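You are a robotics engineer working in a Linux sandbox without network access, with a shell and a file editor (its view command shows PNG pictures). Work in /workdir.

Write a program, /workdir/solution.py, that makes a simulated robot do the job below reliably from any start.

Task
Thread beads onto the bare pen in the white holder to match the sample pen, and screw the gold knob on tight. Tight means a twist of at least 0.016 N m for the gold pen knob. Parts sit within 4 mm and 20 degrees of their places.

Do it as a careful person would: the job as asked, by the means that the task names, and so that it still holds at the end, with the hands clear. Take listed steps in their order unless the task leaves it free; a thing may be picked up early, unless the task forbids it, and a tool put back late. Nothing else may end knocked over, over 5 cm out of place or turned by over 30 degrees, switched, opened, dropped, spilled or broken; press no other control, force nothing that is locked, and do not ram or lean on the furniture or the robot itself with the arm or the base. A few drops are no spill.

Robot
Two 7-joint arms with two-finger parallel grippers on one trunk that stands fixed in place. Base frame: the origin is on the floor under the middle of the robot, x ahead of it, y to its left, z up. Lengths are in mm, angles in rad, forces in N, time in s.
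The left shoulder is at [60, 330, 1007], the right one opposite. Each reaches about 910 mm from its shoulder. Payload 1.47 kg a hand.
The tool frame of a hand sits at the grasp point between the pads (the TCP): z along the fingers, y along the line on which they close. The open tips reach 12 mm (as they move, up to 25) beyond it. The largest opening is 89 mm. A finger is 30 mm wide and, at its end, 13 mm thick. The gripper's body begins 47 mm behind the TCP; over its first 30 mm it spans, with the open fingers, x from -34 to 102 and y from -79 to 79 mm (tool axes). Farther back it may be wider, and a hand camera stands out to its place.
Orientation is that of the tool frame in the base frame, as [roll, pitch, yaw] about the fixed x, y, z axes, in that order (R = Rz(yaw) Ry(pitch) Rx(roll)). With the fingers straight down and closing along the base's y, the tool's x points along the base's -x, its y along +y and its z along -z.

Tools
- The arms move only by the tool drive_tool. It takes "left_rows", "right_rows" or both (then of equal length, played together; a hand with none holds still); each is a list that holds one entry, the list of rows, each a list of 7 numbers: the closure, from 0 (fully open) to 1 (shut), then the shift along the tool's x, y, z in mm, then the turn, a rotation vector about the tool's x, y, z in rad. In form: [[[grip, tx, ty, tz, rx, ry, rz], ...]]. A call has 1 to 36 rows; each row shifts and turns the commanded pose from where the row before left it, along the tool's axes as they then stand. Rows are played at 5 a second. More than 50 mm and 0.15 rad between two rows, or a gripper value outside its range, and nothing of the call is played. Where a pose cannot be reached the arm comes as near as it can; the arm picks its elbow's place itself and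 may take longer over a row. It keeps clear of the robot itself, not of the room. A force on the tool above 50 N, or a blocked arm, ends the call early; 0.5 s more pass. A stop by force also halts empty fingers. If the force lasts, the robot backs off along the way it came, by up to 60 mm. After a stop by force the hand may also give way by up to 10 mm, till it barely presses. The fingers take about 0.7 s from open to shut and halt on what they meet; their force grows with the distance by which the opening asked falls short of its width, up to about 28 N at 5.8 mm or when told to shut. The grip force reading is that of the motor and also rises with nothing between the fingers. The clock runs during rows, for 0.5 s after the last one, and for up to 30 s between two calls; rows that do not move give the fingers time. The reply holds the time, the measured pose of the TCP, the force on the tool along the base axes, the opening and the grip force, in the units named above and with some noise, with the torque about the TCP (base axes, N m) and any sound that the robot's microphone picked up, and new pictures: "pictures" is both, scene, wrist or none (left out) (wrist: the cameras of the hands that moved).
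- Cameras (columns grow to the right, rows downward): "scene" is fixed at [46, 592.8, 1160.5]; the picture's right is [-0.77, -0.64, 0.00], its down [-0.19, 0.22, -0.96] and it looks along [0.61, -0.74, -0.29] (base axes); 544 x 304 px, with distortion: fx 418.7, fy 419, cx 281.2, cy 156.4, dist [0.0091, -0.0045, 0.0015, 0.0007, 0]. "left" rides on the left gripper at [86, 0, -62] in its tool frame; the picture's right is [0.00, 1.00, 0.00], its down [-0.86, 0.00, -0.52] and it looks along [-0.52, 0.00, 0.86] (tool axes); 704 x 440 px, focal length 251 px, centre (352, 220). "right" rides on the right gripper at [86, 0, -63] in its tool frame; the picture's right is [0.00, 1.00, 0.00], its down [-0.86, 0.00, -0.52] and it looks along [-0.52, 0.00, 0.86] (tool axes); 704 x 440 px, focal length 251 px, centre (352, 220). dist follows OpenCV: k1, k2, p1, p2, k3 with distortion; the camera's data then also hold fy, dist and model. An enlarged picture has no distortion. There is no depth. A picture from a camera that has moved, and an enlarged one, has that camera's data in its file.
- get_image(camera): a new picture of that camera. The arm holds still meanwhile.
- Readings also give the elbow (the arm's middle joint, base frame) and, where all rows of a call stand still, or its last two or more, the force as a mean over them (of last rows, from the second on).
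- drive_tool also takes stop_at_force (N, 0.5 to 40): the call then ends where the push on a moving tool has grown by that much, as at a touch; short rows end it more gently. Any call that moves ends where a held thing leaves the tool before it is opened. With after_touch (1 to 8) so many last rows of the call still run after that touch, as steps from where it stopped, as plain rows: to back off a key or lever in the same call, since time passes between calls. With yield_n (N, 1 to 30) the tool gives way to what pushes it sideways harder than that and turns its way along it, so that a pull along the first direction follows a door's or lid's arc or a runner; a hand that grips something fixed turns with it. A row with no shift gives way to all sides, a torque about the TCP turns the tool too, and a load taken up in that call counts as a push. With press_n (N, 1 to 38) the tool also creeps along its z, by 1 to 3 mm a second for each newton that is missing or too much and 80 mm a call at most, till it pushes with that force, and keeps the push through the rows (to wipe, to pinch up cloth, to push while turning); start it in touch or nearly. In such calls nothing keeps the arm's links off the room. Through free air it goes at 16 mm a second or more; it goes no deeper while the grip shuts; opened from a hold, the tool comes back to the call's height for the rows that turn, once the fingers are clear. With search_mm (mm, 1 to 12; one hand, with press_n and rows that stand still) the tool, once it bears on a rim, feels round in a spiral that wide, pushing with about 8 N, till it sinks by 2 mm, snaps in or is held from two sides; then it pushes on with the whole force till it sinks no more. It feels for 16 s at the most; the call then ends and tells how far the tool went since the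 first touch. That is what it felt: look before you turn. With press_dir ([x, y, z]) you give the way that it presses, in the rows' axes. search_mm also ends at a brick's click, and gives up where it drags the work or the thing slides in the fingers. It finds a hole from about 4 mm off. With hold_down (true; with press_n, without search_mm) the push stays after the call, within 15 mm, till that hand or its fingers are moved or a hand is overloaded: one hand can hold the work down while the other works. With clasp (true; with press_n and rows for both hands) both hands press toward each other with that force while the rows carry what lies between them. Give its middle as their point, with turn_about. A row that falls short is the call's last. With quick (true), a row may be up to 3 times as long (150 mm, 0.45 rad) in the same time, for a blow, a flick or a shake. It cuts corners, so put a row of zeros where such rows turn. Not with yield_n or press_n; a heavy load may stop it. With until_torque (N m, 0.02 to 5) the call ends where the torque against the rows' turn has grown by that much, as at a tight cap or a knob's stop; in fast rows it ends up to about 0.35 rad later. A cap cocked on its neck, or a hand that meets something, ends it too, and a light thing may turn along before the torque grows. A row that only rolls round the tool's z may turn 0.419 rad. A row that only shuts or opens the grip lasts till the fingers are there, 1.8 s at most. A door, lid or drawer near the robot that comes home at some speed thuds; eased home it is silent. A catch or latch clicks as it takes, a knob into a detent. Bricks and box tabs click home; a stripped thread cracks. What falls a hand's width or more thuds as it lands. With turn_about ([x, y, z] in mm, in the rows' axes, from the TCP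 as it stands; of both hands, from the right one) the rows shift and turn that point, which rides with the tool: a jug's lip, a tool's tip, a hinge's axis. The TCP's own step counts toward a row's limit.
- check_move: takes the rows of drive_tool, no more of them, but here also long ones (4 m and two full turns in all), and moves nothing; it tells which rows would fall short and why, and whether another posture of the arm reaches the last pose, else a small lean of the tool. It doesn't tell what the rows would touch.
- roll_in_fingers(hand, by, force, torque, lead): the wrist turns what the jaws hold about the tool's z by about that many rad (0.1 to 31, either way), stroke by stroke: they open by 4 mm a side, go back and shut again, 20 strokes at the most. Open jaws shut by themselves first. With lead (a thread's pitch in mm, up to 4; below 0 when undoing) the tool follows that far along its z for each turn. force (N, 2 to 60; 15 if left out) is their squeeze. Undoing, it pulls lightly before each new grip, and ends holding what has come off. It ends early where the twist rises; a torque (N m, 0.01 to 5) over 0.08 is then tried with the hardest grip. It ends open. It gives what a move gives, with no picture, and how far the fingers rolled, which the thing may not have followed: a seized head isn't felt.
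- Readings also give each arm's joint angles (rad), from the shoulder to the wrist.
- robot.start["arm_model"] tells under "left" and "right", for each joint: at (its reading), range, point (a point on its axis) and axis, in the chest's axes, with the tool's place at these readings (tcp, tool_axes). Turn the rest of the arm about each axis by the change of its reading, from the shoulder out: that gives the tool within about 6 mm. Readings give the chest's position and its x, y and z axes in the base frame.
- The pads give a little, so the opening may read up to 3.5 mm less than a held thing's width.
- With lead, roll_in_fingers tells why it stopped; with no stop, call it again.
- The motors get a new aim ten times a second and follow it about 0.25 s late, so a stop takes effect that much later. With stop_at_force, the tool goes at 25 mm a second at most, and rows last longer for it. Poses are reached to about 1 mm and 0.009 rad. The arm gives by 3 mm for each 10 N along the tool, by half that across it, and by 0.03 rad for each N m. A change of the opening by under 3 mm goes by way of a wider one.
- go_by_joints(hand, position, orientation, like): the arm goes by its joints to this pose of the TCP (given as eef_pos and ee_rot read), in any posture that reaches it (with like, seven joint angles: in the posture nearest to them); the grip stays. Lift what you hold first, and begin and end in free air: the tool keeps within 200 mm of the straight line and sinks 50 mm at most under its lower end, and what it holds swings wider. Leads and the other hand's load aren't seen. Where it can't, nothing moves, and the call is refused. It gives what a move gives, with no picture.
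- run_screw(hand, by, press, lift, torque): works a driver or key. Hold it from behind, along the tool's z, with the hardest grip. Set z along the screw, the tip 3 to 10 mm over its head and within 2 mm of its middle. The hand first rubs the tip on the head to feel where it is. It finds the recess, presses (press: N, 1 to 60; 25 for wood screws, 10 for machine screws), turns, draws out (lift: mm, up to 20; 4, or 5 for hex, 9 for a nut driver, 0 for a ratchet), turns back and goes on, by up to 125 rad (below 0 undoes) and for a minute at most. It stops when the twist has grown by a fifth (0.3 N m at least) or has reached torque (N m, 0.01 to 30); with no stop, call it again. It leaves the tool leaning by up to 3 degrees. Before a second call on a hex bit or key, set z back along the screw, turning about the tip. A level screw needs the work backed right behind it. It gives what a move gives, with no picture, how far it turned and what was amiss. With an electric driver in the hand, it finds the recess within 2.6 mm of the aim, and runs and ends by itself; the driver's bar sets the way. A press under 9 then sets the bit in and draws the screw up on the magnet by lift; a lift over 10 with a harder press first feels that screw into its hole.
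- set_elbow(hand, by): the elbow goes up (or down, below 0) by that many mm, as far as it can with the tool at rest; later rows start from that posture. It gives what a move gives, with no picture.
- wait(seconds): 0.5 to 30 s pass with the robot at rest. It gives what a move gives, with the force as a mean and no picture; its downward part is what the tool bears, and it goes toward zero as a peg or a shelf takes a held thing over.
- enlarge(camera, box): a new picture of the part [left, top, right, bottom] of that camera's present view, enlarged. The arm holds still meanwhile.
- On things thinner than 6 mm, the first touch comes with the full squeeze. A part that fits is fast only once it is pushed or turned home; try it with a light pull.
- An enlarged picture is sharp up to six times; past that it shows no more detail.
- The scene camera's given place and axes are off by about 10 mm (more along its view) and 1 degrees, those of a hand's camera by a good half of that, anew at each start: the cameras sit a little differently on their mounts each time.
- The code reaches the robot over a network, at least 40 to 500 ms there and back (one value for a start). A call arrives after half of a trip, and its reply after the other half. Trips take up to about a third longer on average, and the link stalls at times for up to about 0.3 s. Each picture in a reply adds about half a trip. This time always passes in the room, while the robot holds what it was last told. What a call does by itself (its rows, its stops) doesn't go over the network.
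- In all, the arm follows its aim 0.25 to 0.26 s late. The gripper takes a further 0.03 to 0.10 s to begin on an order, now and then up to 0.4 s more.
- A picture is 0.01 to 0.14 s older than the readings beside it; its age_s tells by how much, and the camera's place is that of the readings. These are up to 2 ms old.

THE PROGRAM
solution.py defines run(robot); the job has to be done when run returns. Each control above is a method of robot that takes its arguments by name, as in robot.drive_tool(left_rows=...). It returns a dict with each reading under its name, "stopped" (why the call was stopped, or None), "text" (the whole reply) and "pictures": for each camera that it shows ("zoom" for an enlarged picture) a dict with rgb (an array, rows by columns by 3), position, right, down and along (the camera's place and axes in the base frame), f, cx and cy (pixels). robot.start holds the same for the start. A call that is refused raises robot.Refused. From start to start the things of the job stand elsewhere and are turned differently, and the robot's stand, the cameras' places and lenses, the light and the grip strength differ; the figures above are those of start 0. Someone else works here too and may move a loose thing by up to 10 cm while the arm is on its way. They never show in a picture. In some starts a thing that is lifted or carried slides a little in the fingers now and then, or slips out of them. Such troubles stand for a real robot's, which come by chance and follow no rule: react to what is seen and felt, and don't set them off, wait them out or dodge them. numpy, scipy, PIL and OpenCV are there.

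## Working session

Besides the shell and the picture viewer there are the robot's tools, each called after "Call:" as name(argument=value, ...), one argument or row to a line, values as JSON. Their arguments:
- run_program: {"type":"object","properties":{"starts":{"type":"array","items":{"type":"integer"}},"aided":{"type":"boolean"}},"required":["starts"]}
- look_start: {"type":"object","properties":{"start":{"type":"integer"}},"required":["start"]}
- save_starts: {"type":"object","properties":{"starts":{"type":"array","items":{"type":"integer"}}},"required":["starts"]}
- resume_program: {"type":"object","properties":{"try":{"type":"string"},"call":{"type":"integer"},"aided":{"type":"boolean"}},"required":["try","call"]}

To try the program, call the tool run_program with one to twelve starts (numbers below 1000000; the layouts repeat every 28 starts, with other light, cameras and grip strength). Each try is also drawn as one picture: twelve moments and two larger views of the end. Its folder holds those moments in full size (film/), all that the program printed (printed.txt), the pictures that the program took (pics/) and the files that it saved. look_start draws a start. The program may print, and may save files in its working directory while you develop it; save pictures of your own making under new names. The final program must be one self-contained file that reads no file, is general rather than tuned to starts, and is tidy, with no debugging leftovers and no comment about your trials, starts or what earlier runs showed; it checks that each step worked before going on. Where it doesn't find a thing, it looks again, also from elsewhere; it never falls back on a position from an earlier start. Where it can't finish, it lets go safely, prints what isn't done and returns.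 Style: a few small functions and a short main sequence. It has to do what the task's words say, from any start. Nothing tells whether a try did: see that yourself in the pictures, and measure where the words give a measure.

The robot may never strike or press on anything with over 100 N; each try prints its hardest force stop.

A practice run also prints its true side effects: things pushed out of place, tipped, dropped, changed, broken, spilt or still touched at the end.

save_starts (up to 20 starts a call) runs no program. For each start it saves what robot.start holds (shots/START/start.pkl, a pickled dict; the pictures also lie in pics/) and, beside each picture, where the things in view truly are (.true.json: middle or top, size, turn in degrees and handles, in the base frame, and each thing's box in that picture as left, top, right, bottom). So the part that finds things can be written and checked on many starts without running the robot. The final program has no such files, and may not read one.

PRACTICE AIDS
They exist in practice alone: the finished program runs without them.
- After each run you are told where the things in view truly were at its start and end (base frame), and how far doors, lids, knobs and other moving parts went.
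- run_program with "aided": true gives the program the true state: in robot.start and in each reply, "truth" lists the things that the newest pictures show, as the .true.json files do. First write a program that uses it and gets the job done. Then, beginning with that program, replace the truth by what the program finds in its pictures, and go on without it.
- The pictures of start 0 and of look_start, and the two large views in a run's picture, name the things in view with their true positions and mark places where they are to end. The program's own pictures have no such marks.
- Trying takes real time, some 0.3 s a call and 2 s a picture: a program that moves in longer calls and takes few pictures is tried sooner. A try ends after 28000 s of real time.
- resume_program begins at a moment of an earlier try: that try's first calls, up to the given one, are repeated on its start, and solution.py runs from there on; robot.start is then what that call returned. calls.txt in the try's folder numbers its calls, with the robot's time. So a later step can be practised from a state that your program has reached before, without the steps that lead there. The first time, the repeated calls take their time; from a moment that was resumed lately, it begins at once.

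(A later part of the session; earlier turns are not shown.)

```bash
cd /workdir && cat src/h_task.py
```

```text
# ---------------------------------------------------------------- the job

GAP = 8                             # between a held part and the rod's tip before threading
NUDGES = [0, -1.4, 1.4, 2.8, -2.8]  # where the hole is tried, along the camera's heading
PITCH, THREAD = 0.7, 4.2            # pitch and length of the knob's thread
TIGHT, GENTLE = 0.05, 0.03          # the torque (N m) that the knob is brought to, and the step (rad) near the end
PRESS = 3                           # how much deeper the hand aims while it turns the knob, to keep the holder down


def read_sample(desk):
    """The beads of the sample pen from the bottom up; they have to fill the rod."""
    for _ in range(2):
        for view in islice(desk.views_of(desk.sample.at(110), 45, 50, 2.5), 4):
            order = beads_on(desk.sample, view, TIP_Z - 12)
            if len(set(order)) == len(order) and 3 < TIP_Z - stack_top(order) < 12:
                return order
        desk.survey(pens=True)
    raise GiveUp("the sample pen could not be read")


def find(desk, kind):
    """A close view of a loose part and its pose in that view."""
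    for count, strictness, wider in ((3, 1, 0), (7, 1, 0), (8, 1, 250), (10, 0.87, 0), (10, 0.87, 280), (12, 0.75, 0)):
        if count > 3:
            desk.survey([kind], wider=wider)
        for place in desk.spots[kind][:count]:
            for view in islice(desk.views_of(place, 25, 35, 6), 1):
                if pose := locate(kind, view, place, strictness):
                    desk.spots[kind] = pose.p[None]
                    return view, pose
    raise GiveUp(f"the {kind.name} was not found")


def approach(desk, kind, failed):
    """Bring a hand over a part and look again. Gives the arm, the grasp and the part's pose, or None."""
    sightings = [find(desk, kind)]
    part = at_rest(kind, sightings, desk.board)
    plan = plan_grasp(desk, kind, part, failed)
    for _ in range(3):
        if not plan:
            return drag(desk, kind, part)
        arm, grasp = plan
        failed.append(grasp)
        arm.opening = kind.width + 30
        if not arm.travel(grasp.shifted(PEEK * UP)):
            return None
        view = arm.zoom(part.p)
        if not (pose := locate(kind, view, part.p, 0.7)):
            return None
        sightings.append((view, pose))
        part = at_rest(kind, sightings, desk.board)
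        plan = plan_grasp(desk, kind, part, failed[:-1], stay=arm)
        if plan and plan[0] is arm and angle_between(plan[1].R, grasp.R) < 0.3:
            return *plan, part
    return None


def drag(desk, kind, part):
    """Draw a part that no hand can grip out of its corner with one finger."""
    if not (plan := plan_drag(desk, kind, part)):
        return desk.survey([kind], pens=True)
    arm, start, way, press = plan
    arm.opening = OPEN
    if arm.travel(start.shifted(PEEK * UP)) and arm.land(start, 2.5 + 2 * press):
        arm.feel(arm.aim.shifted(-press * UP), way, range(0, DRAG, 3), force=4 + 2 * press)
        desk.spots[kind] = (part.p + max((arm.pose.p - start.p) @ way - 3, 0) * way)[None]
        arm.move(arm.aim.shifted(3 * UP - 4 * way * (not press)))


def grip(desk, arm, grasp, kind, part):
    """Come down on a part and grip it. Gives its pose in the hand, or None."""
    roomy = arm.room(grasp.p[None], grasp.R[None], desk.obstacles(but=kind), kind.width + PLAY)[0] > 0.45
    arm.opening = opening = kind.width + (PLAY if roomy else SNUG)
    if not arm.land(grasp):
        return None
    arm.set_width(kind.width - 5)
    if not arm.holds(kind):
        arm.set_width(max(opening, arm.width + SNUG))
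        return None
    arm.taken_at = arm.aim
    held = arm.pose.inverse() @ part
    upside_down = kind is not KNOB and held.axis[2] > 0
    return Pose(held.p * [1, 0, 1], held.R @ rot([np.pi * upside_down, 0, 0]))


def set_down(arm, pose):
    """Set what the hand holds down with the hand at this pose, or else by feel where it was taken."""
    if arm.taken_at and arm.width > arm.opening + 1.5:
        if arm.travel(pose.shifted(PEEK * UP)):
            arm.land(pose)
        else:
            arm.move(arm.way_up(arm.aim)[0], arm.way_up(Pose(arm.taken_at.p, arm.aim.R))[0])
            arm.feel(arm.aim, -UP, [arm.aim.p[2] - TABLE])
        arm.set_width(arm.width + PLAY)
    arm.taken_at = None


def pick(desk, kind, failed):
    """Take a part in a way that lets it be threaded. Gives the arm and the part's pose in its hand."""
    for _ in range(8):
        if not (over := approach(desk, kind, failed)):
            continue
        arm, grasp, part = over
        if not (held := grip(desk, arm, grasp, kind, part)):
            continue
        if np.isfinite(rod_efforts(desk, arm, held).min()):
            return arm, held
        _, spot = plan_set_down(desk, arm, kind, held) or (arm, grasp)
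        set_down(arm, spot)
        desk.spots[kind] = (spot @ held).p[None]
        failed.clear()
    raise GiveUp(f"the {kind.name} could not be picked up")


def find_tip(desk, arm, kind, held):
    """Carry a part over the bare pen and set the pen's place by its tip. Gives a hand pose there, or None."""
    for attempt in range(5):
        efforts = rod_efforts(desk, arm, held)
        if not np.isfinite(efforts.min()):
            break
        p, R = round_rod(desk.pen, held, TIP_Z + 25)
        i = np.argmin(efforts + 2 * attempt * rng.random(len(p)))
        over, aside = Pose(arm.lifted(p[i], R[i]), R[i]), R[i, :, 1]
        views = []
        for go, side in ((arm.travel, -50), (arm.move, 50)):
            if not (go(arm.drawn_in(over.shifted(side * aside + 35 * np.cross(aside, UP)))) and arm.holds(kind)):
                break
            views.append(arm.zoom(desk.pen.at(TIP_Z)))
        if not arm.holds(kind):
            return None
        if len(views) == 2 and (tip := rod_tip(views, desk.pen)) is not None:
            desk.pen = desk.pen.shifted(tip - desk.pen.at(TIP_Z))
            return over
        if len(views) == 2 and attempt % 2:
            desk.survey(pens=True)
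    return None


def on_axis(hand, pen, held, height):
    """The pose nearest to that of the hand which has the held part upright on the pen's axis."""
    R = turn_onto(hand.R @ held.axis, pen.axis) @ hand.R
    return Pose(pen.at(height) - R @ held.p, R)


def line_ups(desk, kind):
    """Fetch a part and line it up over the rod, again and again until the caller is content.

    Yields the arm and the hand pose at which the part's lower end is level with the tip."""
    level, failed = TIP_Z + kind.shape.height / 2, []
    for _ in range(6):
        arm, held = pick(desk, kind, failed)
        nudges = list(NUDGES)
        for _ in range(7):
            if not (nudges and (over := find_tip(desk, arm, kind, held))):
                break
            arm.move(over, on_axis(over, desk.pen, held, level + GAP))
            if not arm.holds(kind):
                break
            guess = arm.pose @ held
            seen = arm.pose.inverse() @ follow(kind, arm.zoom(guess.p, 5), guess)
            note('held', held.p, held.axis, 'seen', seen.p, seen.axis)
            if seen.axis @ held.axis < 0.99:    # it has turned in the fingers
                held = seen
                continue
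            start = on_axis(arm.aim, desk.pen, seen, level)
            start = start.shifted(nudges.pop(0) * np.cross(start.R[:, 1], desk.pen.axis))
            arm.move(start.shifted(5 * desk.pen.axis))
            if not arm.holds(kind):
                break
            yield arm, start
            if not arm.taken_at:
                break
            arm.move(start.shifted(GAP * desk.pen.axis), step=8)
        set_down(arm, arm.taken_at)
    raise GiveUp(f"the {kind.name} could not be put on the rod")


def release(arm, kind, pen):
    """Let go of a part on the rod and draw the hand up along the pen."""
    arm.set_width(kind.width + PLAY)
    arm.taken_at = None
    arm.move(arm.aim.shifted(45 * pen.axis), step=23)


def carries(desk, kind):
    """Whether the bare pen shows this bead on top of those threaded before."""
    views = islice(desk.views_of(desk.pen.at(110), 45, 50, 2.5), 4)
    return any(kind in beads_on(desk.pen, view, stack_top(desk.threaded + [kind]))[-2:] for view in views)


def thread_bead(desk, kind):
    """Slide a bead onto the rod by feel, let it go and see that it is there."""
    depth = min(kind.shape.height + 15, TIP_Z - stack_top(desk.threaded) - 4)
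    for arm, start in line_ups(desk, kind):
        arm.feel(start, -desk.pen.axis, np.r_[-3:5:1.2, np.linspace(7, depth, 6)], force=3.5)
        note('depth', (start.p - arm.pose.p) @ desk.pen.axis, depth)
        if (start.p - arm.pose.p) @ desk.pen.axis > 7 or not arm.holds(kind):
            release(arm, kind, desk.pen)
            if carries(desk, kind):
                break
    desk.threaded.append(kind)
    del desk.spots[kind]


def arc(knob, hand, angle, step, press=0.0):
    """The poses of a hand that turns clockwise about the knob's axis, down its thread and so much deeper."""
    local = knob.inverse() @ hand
    return [knob @ Pose(-(press + PITCH * turn / (2 * np.pi)) * UP, rot(-turn * UP)) @ local
            for turn in np.linspace(0, angle, int(abs(angle) / step) + 2)]


def turn_between(before, after, axis, period=2 * np.pi):
    """How far something has turned clockwise about an axis."""
    return (rotvec(before.R @ after.R.T) @ axis + 0.4) % period - 0.4


def start_knob(desk):
    """Set the knob on the rod and turn it till a light pull no longer lifts it off."""
    for arm, start in line_ups(desk, KNOB):
        pen, own_load = desk.pen, arm.load()
        if arm.feel(start, -pen.axis, np.r_[-3:6:0.7]):
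            continue
        note('knob depth', (start.p - arm.pose.p) @ pen.axis)
        arm.move(*arc(pen, arm.aim, 0.2, 0.05))
        seated = arm.aim
        caught = not arm.feel(seated, pen.axis, np.r_[0.6:6:0.6], force=3) or arm.load() > own_load + 2
        note('caught', caught, own_load)
        if caught and arm.holds(KNOB):
            arm.move(seated.shifted(0.7 * pen.axis))
            return release(arm, KNOB, pen)


def knob_grips(desk):
    """Take hold of the knob for one stroke after the other, each time where the pen is seen to stand.

    Yields the arm, the angle through which it can turn and the step (rad) at which it does so smoothly."""
    for _ in range(4):
        knob = Pose(desk.pen.at(KNOB_Z), desk.pen.R)
        arm, first, sweep = plan_strokes(desk, knob)
        step = 0.3 / (1 + 3.5 * length(first.axis + knob.axis))
        grasp, last = knob.inverse() @ first, arc(knob, first, sweep, step)[-1]
        arm.opening = WIDE
        ready = arm.travel(last.shifted(22 * knob.axis)) and arm.feel(last, knob.axis, (4, 2, 0))
        while ready:
            views = [arm.zoom(desk.pen.at(110), 2)]
            arm.move(*arc(knob, first, turn_between(first, arm.aim, knob.axis), 2 * step)[::-1], quick=True)
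            if not (pen := track(desk.pen, views + [arm.zoom(desk.pen.at(110), 2)])):
                break
            desk.pen, knob = pen, Pose(pen.at(KNOB_Z), turn_onto(knob.axis, pen.axis) @ knob.R)
            first = knob @ grasp
            arm.move(first)
            arm.set_width(KNOB.width - 7)
            if ready := arm.holds(KNOB):
                yield arm, sweep, step
            arm.set_width(WIDE)
            knob = Pose(desk.pen.at(KNOB_Z), knob.R)
            first = knob @ grasp
        desk.survey(pens=True)


def twist(arm, pen, angle, step, torque):
    """Turn the gripped knob clockwise. False if it stopped the hand with this torque."""
    way = arc(pen, arm.aim, angle, step, PRESS)
    return arm.move(*way, way[-1].shifted(PRESS * pen.axis), quick=step > GENTLE, until_torque=torque)


def put_back(arm, pen, angle, step, shift):
    """Lift the pen a little by its tight knob and set it down shifted, and turned anticlockwise by this angle."""
    first = arm.aim
    arm.set_width(WIDE)
    arm.move(*arc(pen, first, angle, 2 * step), quick=True)
    arm.set_width(KNOB.width - 7)
    arm.feel(arm.aim, pen.axis, [11], force=10)
    arm.move(*arc(pen, first, angle, 0.05, -11)[::-1], first.shifted(11 * pen.axis + shift), step=4)
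    arm.feel(first.shifted(shift), pen.axis, np.r_[10:-2:-1])
    twist(arm, pen.shifted(shift), 0.2, GENTLE, TIGHT)


def tighten_knob(desk, stood):
    """Turn the knob down its thread, then gently on until it keeps stopping the hand or taking the holder along.

    Past the thread's end a weak grip may slip instead. The holder is left about as it stood."""
    to_go, askew, stops = 2 * np.pi * THREAD / PITCH - 1.5, 0.0, 0
    before, turned, gentle, free = stood, 0.0, False, True
    for arm, sweep, step in islice(knob_grips(desk), 80):
        pen, hand = desk.pen, arm.aim
        along, shift = turn_between(before, pen, pen.axis, np.pi / 2), (stood.p - pen.p) * (1 - UP)
        to_go, askew = to_go - max(turned - along, 0), askew + along
        stops = stops + 1 if gentle and (not free or along > 0.6 * turned) else stops * (to_go < -1.8)
        note('stroke', 'turned', turned, 'along', along, 'to_go', to_go, 'askew', askew, 'free', free, 'firm', stops, 'shift', length(shift))
        if stops >= (2 if turned - along < 0.1 or to_go < -2.2 else 4):
            if askew > 0.3 or length(shift) > 35:
                put_back(arm, pen, np.clip(askew + 0.1, 0, sweep), step, shift * (length(shift) > 25))
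            return release(arm, KNOB, pen)
        if gentle := to_go < 0.2:
            free = twist(arm, pen, min(sweep, 0.3 if stops else 0.7), GENTLE, TIGHT)
        else:
            free = twist(arm, pen, min(sweep, to_go), step, 4 * TIGHT)
        before, turned = pen, turn_between(hand, arm.pose, pen.axis)
    raise GiveUp("the knob did not come tight")


def leave(desk):
    """Set down whatever a hand still holds and draw both hands clear."""
    for arm in desk.arms:
        set_down(arm, arm.taken_at)
        if arm.opening < KNOB.width:
            arm.set_width(KNOB.width + PLAY)
        arm.park()


def run(robot):
    desk = Desk(robot)
    left_to_do = "threading the beads and screwing the knob on"
    try:
        desk.survey(BEADS + [KNOB], pens=True)
        for kind in read_sample(desk):
            thread_bead(desk, kind)
        left_to_do, stood = "screwing the knob on", desk.pen
        start_knob(desk)
        tighten_knob(desk, stood)
    except (GiveUp, robot.Refused) as reason:
        print(f"Not done: {left_to_do} ({reason}). Beads on the pen: {len(desk.threaded)}.")
    finally:
        leave(desk)
```

View /workdir/runs/043_start206/film.png

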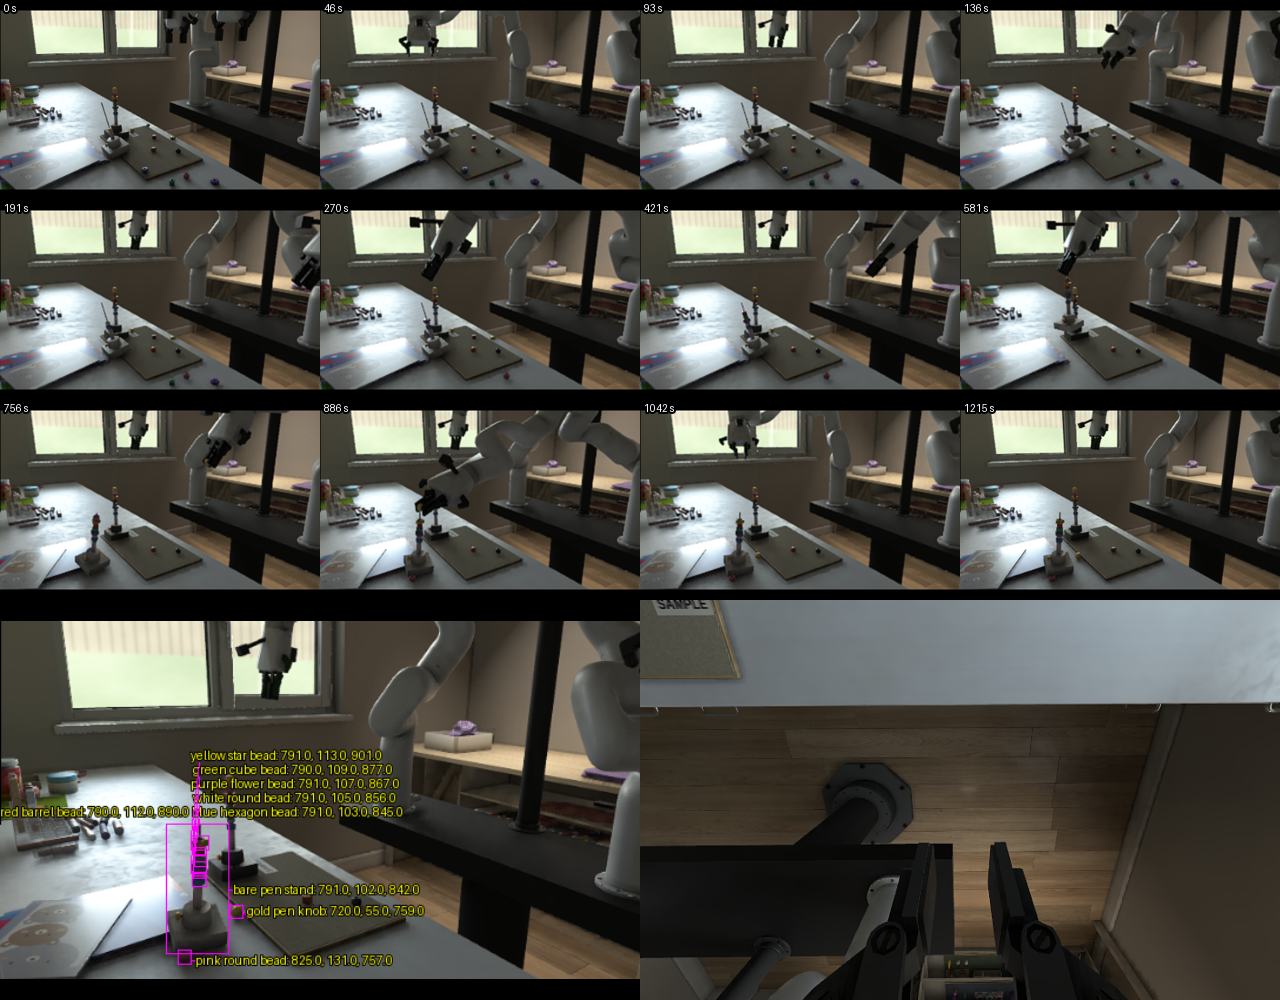

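```bash
cd /workdir && awk '{print $1,$2,$4}' runs/043_start206/calls.txt | sed -n 270,660p | awk '{printf "%s:%s:%s  ", $1,$2,substr($3,1,2)} NR%12==0{print ""}'; ls runs/043_start206/pics | sed -n 1,400p | grep png | tr '\n' ' '
```

```text
270:443.9:wa  271:445.3:dr  272:445.6:en  273:447.2:dr  274:447.4:en  275:449.7:dr  276:450.0:en  277:451.6:dr  278:454.9:dr  279:456.1:dr  280:457.2:dr  281:458.6:dr  
282:461.4:go  283:462.6:wa  284:463.6:dr  285:463.8:en  286:464.9:dr  287:466.6:go  288:467.9:wa  289:468.8:dr  290:469.0:en  291:471.8:dr  292:473.6:go  293:474.9:wa  
294:477.2:dr  295:477.4:en  296:480.8:dr  297:484.0:dr  298:485.4:dr  299:487.7:dr  300:489.7:go  301:490.9:wa  302:492.1:dr  303:492.3:en  304:494.5:dr  305:494.7:en  
306:497.0:dr  307:497.3:en  308:499.6:dr  309:503.1:dr  310:504.2:dr  311:505.5:dr  312:506.9:dr  313:509.4:go  314:510.7:wa  315:511.7:dr  316:511.9:en  317:513.0:dr  
318:516.4:go  319:517.7:wa  320:518.6:dr  321:518.9:en  322:521.1:dr  323:524.6:go  324:525.9:wa  325:530.3:go  326:531.5:wa  327:533.5:dr  328:533.7:en  329:536.3:dr  
330:539.1:dr  331:540.0:dr  332:541.6:dr  333:544.7:dr  334:547.0:go  335:548.2:wa  336:550.3:dr  337:550.5:en  338:552.1:dr  339:552.4:en  340:554.4:dr  341:554.6:en  
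342:556.0:dr  343:557.8:wa  344:561.1:dr  345:562.5:dr  346:563.8:dr  347:565.0:go  348:566.3:wa  349:567.8:dr  350:568.0:en  351:569.4:dr  352:569.8:en  353:571.7:dr  
354:573.6:go  355:574.8:wa  356:576.9:dr  357:577.1:en  358:578.7:dr  359:579.0:en  360:581.0:dr  361:583.4:go  362:584.6:wa  363:584.9:en  364:589.0:go  365:590.3:wa  
366:590.5:en  367:592.5:go  368:593.7:wa  369:594.0:en  370:597.1:go  371:598.4:wa  372:598.7:en  373:600.6:go  374:601.8:wa  375:602.1:en  376:605.8:go  377:607.1:wa  
378:610.5:go  379:611.8:wa  380:612.0:en  381:616.0:go  382:617.2:wa  383:617.4:en  384:619.4:go  385:620.6:wa  386:620.8:en  387:624.1:go  388:625.4:wa  389:625.7:en  
390:627.6:go  391:628.9:wa  392:629.1:en  393:639.2:go  394:640.5:wa  395:643.3:go  396:644.5:wa  397:646.5:dr  398:647.6:dr  399:650.2:go  400:651.6:wa  401:652.5:dr  
402:652.8:en  403:654.2:dr  404:656.4:go  405:657.6:wa  406:657.9:en  407:662.4:go  408:663.7:wa  409:663.9:en  410:666.6:go  411:667.8:wa  412:668.1:en  413:672.1:go  
414:673.3:wa  415:673.6:en  416:675.5:go  417:676.8:wa  418:677.0:en  419:680.4:go  420:681.6:wa  421:685.1:go  422:686.3:wa  423:686.5:en  424:690.4:go  425:691.6:wa  
426:691.9:en  427:694.1:go  428:695.4:wa  429:695.6:en  430:698.9:go  431:700.1:wa  432:700.3:en  433:702.4:go  434:703.7:wa  435:704.0:en  436:708.8:go  437:710.0:wa  
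438:711.2:dr  439:711.5:en  440:713.3:dr  441:715.2:go  442:716.5:wa  443:719.5:go  444:720.8:wa  445:722.7:dr  446:723.0:en  447:725.1:dr  448:727.6:dr  449:728.8:dr  
450:731.1:dr  451:735.6:go  452:736.9:wa  453:738.0:dr  454:738.3:en  455:739.9:dr  456:740.1:en  457:742.1:dr  458:743.6:go  459:744.9:wa  460:746.0:dr  461:746.3:en  
462:747.9:dr  463:748.2:en  464:750.2:dr  465:755.6:go  466:756.8:wa  467:757.0:en  468:761.2:go  469:762.4:wa  470:762.6:en  471:764.7:go  472:765.9:wa  473:766.4:en  
474:769.7:go  475:771.0:wa  476:771.2:en  477:774.0:go  478:775.2:wa  479:775.7:en  480:780.0:go  481:781.2:wa  482:784.7:go  483:786.0:wa  484:786.2:en  485:790.0:go  
486:791.3:wa  487:791.5:en  488:793.5:go  489:794.7:wa  490:795.0:en  491:798.3:go  492:799.6:wa  493:799.8:en  494:801.8:go  495:803.0:wa  496:803.3:en  497:813.3:go  
498:814.5:wa  499:820.0:go  500:821.3:wa  501:823.4:dr  502:823.6:en  503:825.1:dr  504:825.3:en  505:827.6:dr  506:827.8:en  507:829.2:dr  508:830.9:wa  509:833.6:dr  
510:835.3:dr  511:838.0:dr  512:839.8:wa  513:840.9:dr  514:842.3:dr  515:843.5:go  516:844.7:wa  517:846.1:dr  518:846.3:en  519:847.9:dr  520:848.1:en  521:850.4:dr  
522:850.6:en  523:852.7:dr  524:854.5:wa  525:856.5:dr  526:858.2:dr  527:861.0:dr  528:862.7:wa  529:863.9:dr  530:865.4:dr  531:866.7:go  532:867.9:wa  533:869.3:dr  
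534:869.5:en  535:871.2:dr  536:871.4:en  537:874.2:dr  538:874.4:en  539:875.8:dr  540:877.6:wa  541:879.4:dr  542:881.2:dr  543:884.0:dr  544:885.8:wa  545:886.9:dr  
546:888.6:dr  547:889.9:go  548:891.2:wa  549:892.5:dr  550:892.8:en  551:894.4:dr  552:894.6:en  553:897.0:dr  554:897.2:en  555:899.4:dr  556:901.1:wa  557:902.5:dr  
558:904.2:dr  559:907.7:dr  560:909.5:wa  561:910.5:dr  562:911.6:dr  563:912.7:dr  564:914.2:dr  565:919.0:go  566:920.2:wa  567:921.6:dr  568:923.5:dr  569:923.8:en  
570:926.8:dr  571:927.0:en  572:929.4:dr  573:932.1:go  574:933.4:wa  575:933.6:en  576:937.5:go  577:938.7:wa  578:938.9:en  579:940.9:go  580:942.1:wa  581:942.4:en  
582:945.6:go  583:946.9:wa  584:947.2:en  585:949.1:go  586:950.4:wa  587:950.6:en  588:954.2:go  589:955.4:wa  590:958.8:go  591:960.1:wa  592:960.3:en  593:964.1:go  
594:965.3:wa  595:965.6:en  596:968.3:go  597:969.6:wa  598:969.9:en  599:973.9:go  600:975.1:wa  601:975.4:en  602:977.4:go  603:978.6:wa  604:978.9:en  605:989.4:go  
606:990.6:wa  607:993.2:go  608:994.4:wa  609:995.8:dr  610:997.7:dr  611:998.0:en  612:1001.5:dr  613:1001.8:en  614:1004.2:dr  615:1007.0:go  616:1008.2:wa  617:1008.5:en  
618:1012.2:go  619:1013.5:wa  620:1013.8:en  621:1016.6:go  622:1017.9:wa  623:1018.1:en  624:1022.2:go  625:1023.4:wa  626:1023.7:en  627:1025.5:go  628:1026.8:wa  629:1027.0:en  
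630:1030.5:go  631:1031.8:wa  632:1035.1:go  633:1036.4:wa  634:1036.6:en  635:1040.5:go  636:1041.7:wa  637:1041.9:en  638:1043.9:go  639:1045.1:wa  640:1045.3:en  641:1048.7:go  
642:1049.9:wa  643:1050.1:en  644:1052.0:go  645:1053.2:wa  646:1053.6:en  647:1063.8:go  648:1065.1:wa  649:1068.5:go  650:1069.7:wa  651:1071.8:dr  652:1073.8:dr  653:1074.0:en  
654:1077.4:dr  655:1077.7:en  656:1080.1:dr  657:1082.9:go  658:1084.1:wa  659:1084.4:en  660:1088.2:go  000_left.png 000_right.png 000_scene.png 006_zoom.png 010_zoom.png 013_zoom.png 017_zoom.png 020_zoom.png 027_zoom.png 031_zoom.png 034_zoom.png 038_zoom.png 041_zoom.png 047_zoom.png 056_zoom.png 065_zoom.png 075_zoom.png 077_zoom.png 080_zoom.png 090_zoom.png 096_zoom.png 105_zoom.png 114_zoom.png 117_zoom.png 119_zoom.png 129_zoom.png 135_zoom.png 143_zoom.png 152_zoom.png 154_zoom.png 156_zoom.png 166_zoom.png 174_zoom.png 180_zoom.png 189_zoom.png 191_zoom.png 193_zoom.png 203_zoom.png 208_zoom.png 214_zoom.png 219_zoom.png 223_zoom.png 227_zoom.png 230_zoom.png 233_zoom.png 236_zoom.png 242_zoom.png 245_zoom.png 248_zoom.png 252_zoom.png 255_zoom.png 259_zoom.png 267_zoom.png 275_zoom.png 277_zoom.png 280_zoom.png 289_zoom.png 294_zoom.png 302_zoom.png 311_zoom.png 313_zoom.png 315_zoom.png 324_zoom.png 330_zoom.png 335_zoom.png 343_zoom.png 346_zoom.png 348_zoom.png 357_zoom.png 362_zoom.png 370_zoom.png 380_zoom.png 382_zoom.png 384_zoom.png 393_zoom.png 395_zoom.png 400_zoom.png 402_zoom.png 407_zoom.png 410_zoom.png 413_zoom.png 416_zoom.png 419_zoom.png 425_zoom.png 428_zoom.png 431_zoom.png 434_zoom.png 437_zoom.png 448_zoom.png 452_zoom.png 455_zoom.png 458_zoom.png 461_zoom.png 464_zoom.png 470_zoom.png 473_zoom.png 476_zoom.png 479_zoom.png 482_zoom.png 486_zoom.png 494_zoom.png 502_zoom.png 504_zoom.png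 509_zoom.png 511_zoom.png 516_zoom.png 519_zoom.png 522_zoom.png 525_zoom.png 528_zoom.png 533_zoom.png 536_zoom.png 539_zoom.png 543_zoom.png 546_zoom.png 552_zoom.png 554_zoom.png 556_zoom.png 569_zoom.png 571_zoom.png 573_zoom.png 585_zoom.png 587_zoom.png 589_zoom.png 602_zoom.png 604_zoom.png 606_zoom.png 621_zoom.png 623_zoom.png 628_zoom.png 631_zoom.png 634_zoom.png 637_zoom.png 640_zoom.png 645_zoom.png 648_zoom.png 651_zoom.png 654_zoom.png 657_zoom.png 665_zoom.png 667_zoom.png 671_zoom.png 674_zoom.png 677_zoom.png 680_zoom.png 683_zoom.png 688_zoom.png 692_zoom.png 695_zoom.png 698_zoom.png 701_zoom.png 708_zoom.png 710_zoom.png 714_zoom.png 717_zoom.png 720_zoom.png 724_zoom.png 727_zoom.png 732_zoom.png 735_zoom.png 738_zoom.png 741_zoom.png 744_zoom.png 751_zoom.png 753_zoom.png 758_zoom.png 761_zoom.png 764_zoom.png 767_zoom.png 770_zoom.png 775_zoom.png 778_zoom.png 781_zoom.png 784_zoom.png 787_zoom.png 
```

```bash
cd /workdir && cat src/f_arm.py
```

```text
# ---------------------------------------------------------------- the arms

OPEN = 88.9                     # the gripper's largest opening
CLEAR = 952.0                   # a height at which the hand passes over the pens
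EYE = np.array([86, 0, -62])    # the camera in the tool frame
NEAREST, FARTHEST = 260, 638    # usable distances from a shoulder to its wrist
PEEK = 55                       # height over a grasp from which the part is looked at once more
LIMB = 55                       # radius of wrist and forearm


def hand_boxes(opening):
    """Low and high corners of boxes that cover the hand's +y half: pad, finger, links, knuckle, body, camera."""
    y, tip = opening / 2, 25 - max(opening - 20, 0) ** 2 / 365
    return np.array([[[-15, y - 2, tip - 40], [15, y + 6, tip]], [[-8, y, tip - 40], [8, y + 13, tip - 6]],
                     [[-14, y, -45], [14, y + 31, tip - 40]], [[-7, 0, -87], [7, 86, -43]],
                     [[-28, 0, -90], [28, 50, -46]], [[-38, 0, -200], [38, 50, -90]],
                     [[-57, 0, -120], [0, 17, -80]], [[0, 0, -125], [108, 13, -65]]])


def box_points(boxes, count=2):
    """Points of both halves of these boxes of the hand; `count` of them along each edge in x."""
    half = np.vstack([grid(np.linspace(*box[:, 0], count), box[:, 1], box[:, 2]) for box in boxes])
    return np.vstack([half, half * [1, -1, 1]])


class Arm:
    """One arm. `pose` is where its hand reads to be, `aim` where it was last told to be."""

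    def __init__(self, robot, side):
        self.robot, self.side, self.sign = robot, side, 1 if side == "left" else -1
        self.shoulder = np.array([60, 330 * self.sign, 1007])
        self.rest = Pose(np.array([380, 480 * self.sign, 1080]), lean(0, 10))
        self.opening = OPEN     # what the fingers are told with the next rows
        self.read(robot.start)
        self.first_pose = self.pose
        self.mount = self.grey = self.other = self.taken_at = None

    def read(self, reply, aim=None):
        self.pose = Pose(np.array(reply[f"{self.side}_eef_pos"]),
                         Rotation.from_euler("xyz", reply[f"{self.side}_ee_rot"]).as_matrix())
        self.width = reply[f"{self.side}_grip_width"]
        aim = aim or self.pose
        self.aim = Pose(self.pose.p + np.clip(aim.p - self.pose.p, -0.7, 0.7),
                        self.pose.R @ rot(np.clip(rotvec(self.pose.R.T @ aim.R), -0.0045, 0.0045)))

    # -- reach and room; these take many hand poses at once

    def wrist(self, p, R):
        flange, along = p - 247 * R[..., 2], R[..., 2]
        return flange + 76 * unit(np.cross(along, np.cross(self.shoulder - flange, along)))

    def stretch(self, p, R):
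        """The distance from the shoulder to the wrist."""
        return length(self.wrist(p, R) - self.shoulder)

    def bearings(self, p, R):
        """The direction from the shoulder to the wrist, and the hand's heading against it."""
        outward = (self.wrist(p, R) - self.shoulder) @ [1, 1j, 0]
        return np.angle(outward), np.angle(R[..., 1] @ [1j, -1, 0] / outward)

    def fold(self, p, R):
        """How much steeper the hand points than the forearm. Well below zero the wrist may flip over."""
        reach = self.wrist(p, R) - self.shoulder
        forearm = np.arccos(np.minimum(length(reach) / 650, 1)) - np.arcsin(unit(reach)[..., 2]) + 0.15
        return np.arctan2(-R[..., 2, 2], (R[..., 2] * unit(reach * (1 - UP))).sum(-1)) - forearm

    def lifted(self, p, R, level=CLEAR):
        """The places straight above at which hand and wrist are over a level."""
        hand = p[..., 2] + (R[..., 2, :] @ box_points(hand_boxes(30)).T).min(-1)
        return p + np.maximum(level - np.minimum(hand, self.wrist(p, R)[..., 2] - LIMB), 0)[..., None] * UP

    def room(self, p, R, balls, opening):
        """The least gap between the balls and the hand or forearm, as a share of the gap that is wished for."""
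        local = (balls[:, :3] - p[:, None]) @ R
        local[..., 1] = abs(local[..., 1])
        gaps = [(box_distance(local, *box) - balls[:, 3]) / (4 if box[1, 2] > 0 else 10) for box in hand_boxes(opening)]
        wrist = self.wrist(p, R)
        bend = np.sqrt(np.maximum(325 ** 2 - self.stretch(p, R) ** 2 / 4, 0))
        elbow = (wrist + self.shoulder) / 2 + 0.6 * bend[:, None] * UP
        gaps += [(length(balls[:, :3] - point[:, None]) - balls[:, 3] - LIMB) / 20
                 for point in (p - 230 * R[..., 2], *np.linspace(wrist, elbow, 7))]
        return np.min(gaps, (0, 2))

    def effort(self, p, R, balls, opening):
        """How hard each pose is to come down to among the balls; infinite where it cannot be done."""
        stretch = np.array([self.stretch(p, R), self.stretch(self.lifted(p, R), R)])
        roll = abs(self.bearings(p, R)[1])
        lowest = p[:, 2] + (R[:, 2] @ box_points(hand_boxes(opening)[2:]).T).min(1)
        within = (stretch.min(0) > NEAREST) & (stretch.max(0) < FARTHEST) & (roll < 2.7) & (lowest > BOARD + 10)
        room = np.zeros(len(p))
        room[within] = self.room(p[within], R[within], balls, opening)
        strains = [(1 - room) * 4.5, roll / 1.2, (stretch.max(0) - 570) / 25, -(self.fold(p, R) + 0.05) / 0.15]
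        return np.where(room > 0.25, (np.maximum(strains, 0) ** 2).sum(0), np.inf)

    # -- moving

    def play(self, rows, goal, **limits):
        """Play rows that lead to the goal. False if the hand was stopped or fell short."""
        start, way = self.aim.p, unit(goal.p - self.aim.p)
        rows = [[float(np.clip(1 - self.opening / OPEN, 0, 1)), *map(float, row)] for row in rows]
        for first in range(0, len(rows), 36):
            reply = self.robot.drive_tool(**{f"{self.side}_rows": [rows[first:first + 36]]}, **limits)
            self.read(reply, goal)
            if reply["stopped"]:
                self.read(reply, Pose(start + way * ((self.pose.p - start) @ way), self.pose.R))
                return False
        return length(self.pose.p - goal.p) < 5 and angle_between(self.pose.R, goal.R) < 0.05

    def move(self, *goals, step=35, **limits):
        """Go in straight lines through the goals."""
        rows = []
        for start, goal in zip((self.aim, *goals), goals):
            change = start.inverse() @ goal
            turn = rotvec(change.R)
            count = int(max(length(change.p) / step, length(turn) / (0.44 if limits.get("quick") else 0.14)) + 0.99)
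            rows += [[*rot(-turn * k / count) @ change.p / count, *turn / count] for k in range(count)]
        return not rows or self.play(rows, goals[-1], **limits)

    def feel(self, start, way, distances, force=2.5):
        """Go slowly to these distances from a pose along a way. False if the hand met something."""
        return self.move(*[start.shifted(distance * way) for distance in distances], step=4.5, stop_at_force=force)

    def land(self, pose, short=2.5):
        """Come down to a pose from above, the last stretch by feel. False if it is stopped more than a little short."""
        self.move(pose.shifted(PEEK * UP), pose.shifted(22 * UP))
        if not self.feel(pose, UP, (8, 5, 3, 2, 1, 0)):
            if self.pose.p[2] > pose.p[2] + short:
                return False
            self.move(self.aim.shifted(0.7 * UP))
        return True

    def set_width(self, width):
        self.opening = width
        self.play([[0] * 6], self.aim)

    def holds(self, kind):
        return abs(self.width - kind.width) < 3.3

    def load(self):
        """The mean downward force on the hand."""
        return -self.robot.wait(seconds=1)[f"{self.side}_force"][2]

    def drawn_in(self, pose):
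        """The pose, moved toward the shoulder if the arm would be stretched there."""
        while self.stretch(pose.p, pose.R) > FARTHEST - 18:
            pose = pose.shifted(10 * unit((self.shoulder - pose.p) * (1 - UP)))
        return pose

    def way_up(self, pose):
        """The pose lifted over the pens, and a higher one from which the arm may swing by its joints."""
        low, high = (Pose(self.lifted(pose.p, pose.R, level), pose.R) for level in (CLEAR, CLEAR + 45))
        return low, self.drawn_in(high)

    def swing(self, goal):
        """Rise, swing over the pens by the joints (or, with a part, in a line) and come down. False if it fails."""
        self.move(*self.way_up(self.aim))
        low, high = self.way_up(goal)
        outward, roll = self.bearings(high.p, high.R)
        orientation = Rotation.from_matrix(high.R).as_euler("xyz").tolist()
        posture = [float(-self.sign * outward), 0, 0, 1.5, 0, 0.8, float(self.sign * roll)]
        try:
            self.robot.go_by_joints(hand=self.side, position=high.p.tolist(), orientation=orientation, like=posture)
            self.read(self.robot.wait(seconds=0.5), high)
        except self.robot.Refused:
            if not (self.taken_at and abs(roll - self.bearings(self.aim.p, self.aim.R)[1]) < 2.5 and self.move(high)):
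                return False
        return length(high.p - goal.p) < 1 or self.move(low, goal)

    def park(self):
        return length(self.pose.p - self.rest.p) < 10 or self.swing(self.rest)

    def travel(self, goal):
        """Swing to the goal with the other arm out of the way; by way of the rest pose if need be."""
        return self.other.park() and (self.swing(goal) or self.park() and self.swing(goal))

    # -- seeing

    def picture(self, box):
        return self.robot.enlarge(camera=self.side, box=[int(edge) for edge in box])["pictures"]["zoom"]

    def zoom(self, point, factor=6):
        """An enlarged view round a point."""
        first = self.robot.start["pictures"][self.side]
        pixel = Camera(first, self.mount).pixels((self.first_pose @ self.pose.inverse() @ Pose(point)).p)
        size = np.array(first["rgb"].shape[1::-1])
        corner = np.clip(pixel - size / factor / 2, 0, size - size / factor).round()
        return View(self.picture(np.r_[corner, corner + (size / factor).round()]), self.mount, self.grey)
```

```bash
cd /workdir && cat src/g_plan.py
```

```text
# ---------------------------------------------------------------- the desk and where the hands go on it

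# Hand poses (x, y, z, heading, tilt) from which the left camera sees the table; the right one's are mirrored.
SURVEY = [(500, 220, 1060, -10, 35), (620, 340, 1050, -75, 42), (680, 170, 1040, -60, 20),
          (560, 40, 1050, 15, 22), (470, 60, 1050, -25, 45)]
PLAY = 12       # the fingers come down this much wider than a part
SNUG = 6        # and this much where room is short
WIDE = 50       # their opening between two strokes on the knob
TILTS = [-90, -20, -10, *range(0, 56, 5), 65, 75, 90]   # of a hand against a hole (degrees)
SIDES = [-12.4, -11, -8, -4, 0, 4, 8, 11, 12.4]         # of a part from the pads' middle
DRAG = 55       # how far a part that no hand can grip is drawn
DETOUR = 16     # the effort at which it pays to set a part aside and take it anew


def stack_top(beads):
    return COLLAR_Z + sum(kind.shape.height for kind in beads)


class Desk:
    """The two arms and what is known of the things on the desk."""

    def __init__(self, robot):
        self.arms = left, right = Arm(robot, "left"), Arm(robot, "right")
        left.other, right.other = right, left
        self.threaded, self.spots = [], {}
        self.board = self.pen = self.sample = None

    def overviews(self, wider):
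        """Views of the table, each time from slightly other places. The first ones calibrate the cameras."""
        views = []
        for arm in self.arms:
            pictures = []
            for x, y, z, heading, tilt in SURVEY:
                aside = 0 if arm.mount is None else wider + rng.uniform(-25, 25)
                if arm.travel(Pose(np.array([x, arm.sign * (y + aside), z]), lean(arm.sign * heading, tilt))):
                    pictures.append(arm.picture([100, 0, 604, 315]))
            if len(pictures) < 3:
                raise GiveUp(f"the {arm.side} hand cannot look over the table")
            if arm.mount is None:
                arm.mount = calibrate(pictures)
                arm.grey = table_grey([View(picture, arm.mount) for picture in pictures])
            views += [View(picture, arm.mount, arm.grey) for picture in pictures]
        return views

    def survey(self, kinds=(), pens=False, wider=0):
        """Look for these kinds of parts afresh; if asked, also for the board and the pens, or farther to the sides."""
        views = self.overviews(wider)
        if pens:
            self.board = find_board(views)
            self.pen, self.sample = find_pens(views, stack_top(self.threaded))
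        tops = [TopView(views, support + 7, wider) for support in (TABLE, BOARD) if kinds]
        self.spots.update({kind: spots(kind, views, tops, self.board, 220 + wider) for kind in kinds})

    def obstacles(self, but=None):
        parts = [[*places[0], kind.shape.radius + 1] for kind, places in self.spots.items() if kind is not but]
        return np.vstack([pen_balls(self.pen, stack_top(self.threaded)), pen_balls(self.sample), *parts])

    def hidden(self, point, eyes):
        """For each eye: whether a pen stands between it and the point."""
        offs = np.array([pen.at(z) - point for pen in (self.pen, self.sample) for z in range(30, 190, 10)])
        offs = offs[length(offs[:, :2]) > 40]
        return length(np.cross(unit(eyes - point)[:, None], offs)).min(1) < 20

    def views_of(self, point, slant, tilt, factor):
        """Views of a point from above, slanting by so many degrees; each is taken from another side."""
        headings = np.arange(-120, 121, 30)
        R = lean(headings, tilt)
        away = rot(np.radians(headings)[:, None] * UP) @ [-np.tan(np.radians(slant)), 0, 1]
        eyes = point + away * (1020 + (R[0] @ EYE)[2] - point[2])
        p = eyes - R @ EYE
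        costs = np.array([arm.effort(p, R, self.obstacles(), OPEN) + 9 * self.hidden(point, eyes)
                          + length(arm.pose.p - point) / 200 for arm in self.arms])
        for which, i in zip(*np.unravel_index(np.argsort(costs, None), costs.shape)):
            arm = self.arms[which]
            if np.isfinite(costs[which, i]) and arm.travel(Pose(p[i], R[i])):
                yield arm.zoom(point, factor)


def round_rod(pen, held, height):
    """Hand poses in steps of 10 degrees round a pen that bring a held part onto its axis at this height."""
    R = pen.R @ rot(np.radians(np.arange(0, 360, 10))[:, None] * UP) @ held.R.T
    return pen.at(height) - R @ held.p, R


def rod_efforts(desk, arm, held):
    """How hard it is to thread a held part from each side. The camera has to see it from above."""
    p, R = round_rod(desk.pen, held, TIP_Z - 15)
    in_sight = held.axis[2] < -0.15 and held.axis[0] > -0.45 and abs(held.axis[1]) < 0.3
    return arm.effort(p, R, pen_balls(desk.sample), 34) + (0 if in_sight else np.inf)


def in_hand(tilt):
    """A part's pose in a hand that leans by so much against its hole, with the TCP on the hole's axis."""
    R = lean(0, tilt).T
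    return Pose(-R[:, 2] * 11 / max(abs(R[0, 2]), 11 / 19), R)


def underside(kind, part):
    return part.p[2] + (kind.shape.points @ part.R[2]).min()


def grasps(kind, part, board):
    """Hand poses on a part with the pads just clear of the ground.

    Gives p, R, the tilt against the hole, the margin for error and whether the pads close on corners."""
    across = kind.first + 90 + np.arange(0, 360, 30 if kind.grips == 6 else 360 / kind.grips)
    heading, flip, tilt, side = grid(across, [0] if kind is KNOB else [0, 180], TILTS, SIDES).T
    R = part.R @ lean(heading, tilt + flip)
    if abs(kind.shape.height - kind.width) < 2.5:   # it can be fetched from any side, to be set down and taken anew
        turn, slope, offset = grid(range(0, 360, 10), [0, 15, 30, 45, 55], SIDES).T
        R = np.r_[R, lean(np.angle(part.axis @ [1, 1j, 0], deg=True) + turn, slope)]
        tilt, side = np.r_[tilt, 0 * turn + 90], np.r_[side, offset]
    keep = (R[:, 2, 2] < -0.55) & (abs(R[:, 2, 1]) < 0.5)
    R, tilt, side = R[keep], tilt[keep], side[keep]
    p = part.p - side[:, None] * R[..., 0] - 18 * R[..., 2]
    tips = box_points(hand_boxes(kind.width + PLAY)[:2], 9) @ R.transpose(0, 2, 1)
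    for _ in range(2):
        points = p[:, None] + tips
        ground = np.maximum(np.where(off_board(board, points) > 1.5, TABLE, BOARD), underside(kind, part))
        p = p + R[..., 2] * (np.maximum(ground + 1 - points[..., 2], 0).max(1) / R[:, 2, 2])[:, None]
    points = p[:, None] + tips
    from_edge = np.where(points[..., 2] < BOARD, off_board(board, points), np.inf).min(1)
    hold = np.min([25 - ((part.p - p) * R[..., 2]).sum(1), 15 - abs(side), from_edge + 1.5], 0)
    return p, R, tilt, hold, np.ptp(kind.shape.points @ part.R.T @ R[..., 1].T, axis=0) > kind.width + 1.5


def cheapest(arms, costs, p, R):
    """The arm and the pose with the least cost, or None. There is a row of costs for each arm."""
    which, i = np.unravel_index(np.argmin(costs), np.shape(costs))
    note('   cheapest', np.min(costs), which)
    return (arms[which], Pose(p[i], R[i])) if np.isfinite(np.min(costs)) else None


def plan_grasp(desk, kind, part, failed, stay=None):
    """The arm and hand pose that suit both taking the part and threading it, or None.

    Grasps like the failed ones are shunned, and those near the present pose of the arm `stay` are liked."""
    p, R, tilt, hold, corners = grasps(kind, part, desk.board)
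    costs = 2 * np.maximum(6 - hold, 0) ** 1.3 + abs(tilt - 10) / 15 + 5 * abs(R[:, 2, 1]) + 7 * corners
    costs = np.where(hold > np.where(corners | (kind.grips == 36), 2.5, 0.5), costs, np.inf)
    costs += 6 * desk.hidden(part.p, p + R @ EYE + PEEK * UP) + abs(((part.p - p) * R[..., 0]).sum(1)) / 8
    costs += sum(4 * (R[..., 1] @ grasp.R[:, 1]) ** 10 + 6 * (length(p - grasp.p) < 2.5) for grasp in failed)
    totals = []
    for arm in desk.arms:
        at_rod = np.array([min(rod_efforts(desk, arm, in_hand(angle)).min(), DETOUR) for angle in TILTS])
        total = costs + at_rod[np.searchsorted(TILTS, tilt)]
        if stay:
            total += 4 * (angle_between(R, stay.pose.R) if arm is stay else 2)
        usable = np.isfinite(total)
        total[usable] += np.minimum(*[arm.effort(p[usable], R[usable], desk.obstacles(but=kind), kind.width + play)
                                      + PLAY - play for play in (PLAY, SNUG)])
        totals.append(total)
    if len(p): which, i = np.unravel_index(np.argmin(totals), np.shape(totals)); note('plan', kind.name, which, 'cost', np.min(totals), 'tilt', tilt[i], 'hold', hold[i], 'held', R[i].T @ (part.p - p[i]), 'roll', desk.arms[which].bearings(p[i], R[i])[1])
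    return cheapest(desk.arms, totals, p, R) if len(p) else None


def crowding(desk, kind, places, axes=UP):
    """How poor these places are for a part: near things or the board's edge, or far or facing away from the arm."""
    balls = desk.obstacles(but=kind)
    gaps = length(places[:, None, :2] - balls[:, :2]) - balls[:, 3]
    from_edge = abs((abs((places - desk.board.p) @ desk.board.R)[:, :2] - BOARD_HALF).max(1))
    home = min((arm.shoulder for arm in desk.arms), key=lambda point: length(point - desk.pen.p)) - places
    far = np.min([length(arm.shoulder - places) for arm in desk.arms], 0)
    return (15 * np.exp(-gaps / np.where(balls[:, 2] > BOARD + 15, 50, 20)).max(1) + 10 * np.exp(-from_edge / 15)
            + length(home) / 40 + np.maximum(far - 720, 0) / 5 - 8 * (axes * unit(home)).sum(-1))


def plan_set_down(desk, arm, kind, held):
    """The hand pose that sets a held part down on a free spot of the board, lying as it did."""
    part = arm.taken_at @ held
    x, y, turn = grid(range(-70, 71, 20), range(-140, 141, 20), np.radians(range(-150, 181, 30))).T
    places = desk.board.p + np.c_[x, y, 0 * x + part.p[2] - underside(kind, part)] @ desk.board.R.T
    R = rot(turn[:, None] * UP) @ arm.taken_at.R
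    p = places - R @ held.p
    costs = arm.effort(p, R, desk.obstacles(but=kind), kind.width + PLAY) + crowding(desk, kind, places, R @ held.axis)
    return cheapest([arm], [costs], p, R)


def plan_drag(desk, kind, part):
    """How to draw a part into the open with one finger of the open hand, set beside it or pressed on its top.

    Gives the arm, its first pose, the way and how far (mm) to press down, or None."""
    points = part.p + kind.shape.points @ part.R.T
    ground, top = points[:, 2].min(), points[points[:, 2] > points[:, 2].max() - 1].mean(0)
    heading, tilt, side, turn = grid(range(0, 360, 5), range(0, 56, 5), [-1, 1], range(-45, 360, 45)).T
    R, beside = lean(heading, tilt), turn < 0
    inward = side[:, None] * R[..., 1]
    way = (rot(np.radians(np.maximum(turn, 0))[:, None] * UP) @ inward[..., None])[..., 0]
    flank = np.r_[part.p[:2], ground + 1] - 4 * np.cross(R[..., 1], UP) - (kind.shape.radius + 3) * inward
    p = np.where(beside[:, None], flank, top - 3 * UP + 3 * inward) + OPEN / 2 * inward - R @ [-15, 0, 12]
    tips = p[:, None] + box_points(hand_boxes(OPEN)[:1], 5) @ R.transpose(0, 2, 1)
    swept = np.hstack([tips, tips + DRAG * way[:, None]])
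    low = np.where(swept[..., 2] < BOARD + 0.5, off_board(desk.board, swept), np.inf).min(1) < 2
    climbs = (ground < BOARD - 1) & (off_board(desk.board, part.p + (DRAG + 10) * way) < 5)
    costs = sum(crowding(desk, kind, part.p + k * way) for k in (DRAG / 3, DRAG)) / 2 + 25 * ~beside
    totals = np.tile(np.where(low | climbs, np.inf, costs), (2, 1))
    for (arm, total), k in product(zip(desk.arms, totals), (0, DRAG / 2, DRAG)):
        ok = np.isfinite(total)
        total[ok] += arm.effort(p[ok] + k * way[ok], R[ok], desk.obstacles(but=kind), OPEN) / 2
    plan, i = cheapest(desk.arms, totals, p, R), totals.min(0).argmin()
    return plan and (*plan, way[i], 0 if beside[i] else 1.5)


def plan_strokes(desk, knob):
    """The arm, its first pose on the knob and the angle (rad) through which it can turn the knob at a time."""
    options = []
    for arm, tilt in product(desk.arms, range(0, 61, 5)):
        p, R = round_rod(knob, in_hand(tilt), 0)
        effort = arm.effort(p, R, pen_balls(desk.sample), WIDE)
        for first, steps in product(range(36), range(2, 25)):
            cost = effort[first - np.arange(steps + 1)].max() + 150 / steps + tilt / 6
            options.append((cost, arm, Pose(p[first], R[first]), np.radians(10 * steps)))
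    cost, *plan = min(options, key=lambda option: option[0])
    note('strokes', cost, plan[0].side, plan[2], np.degrees(np.arccos(min(1, -plan[1].axis @ knob.axis))))
    if not np.isfinite(cost):
        raise GiveUp("no hand can turn the knob")
    return plan
```

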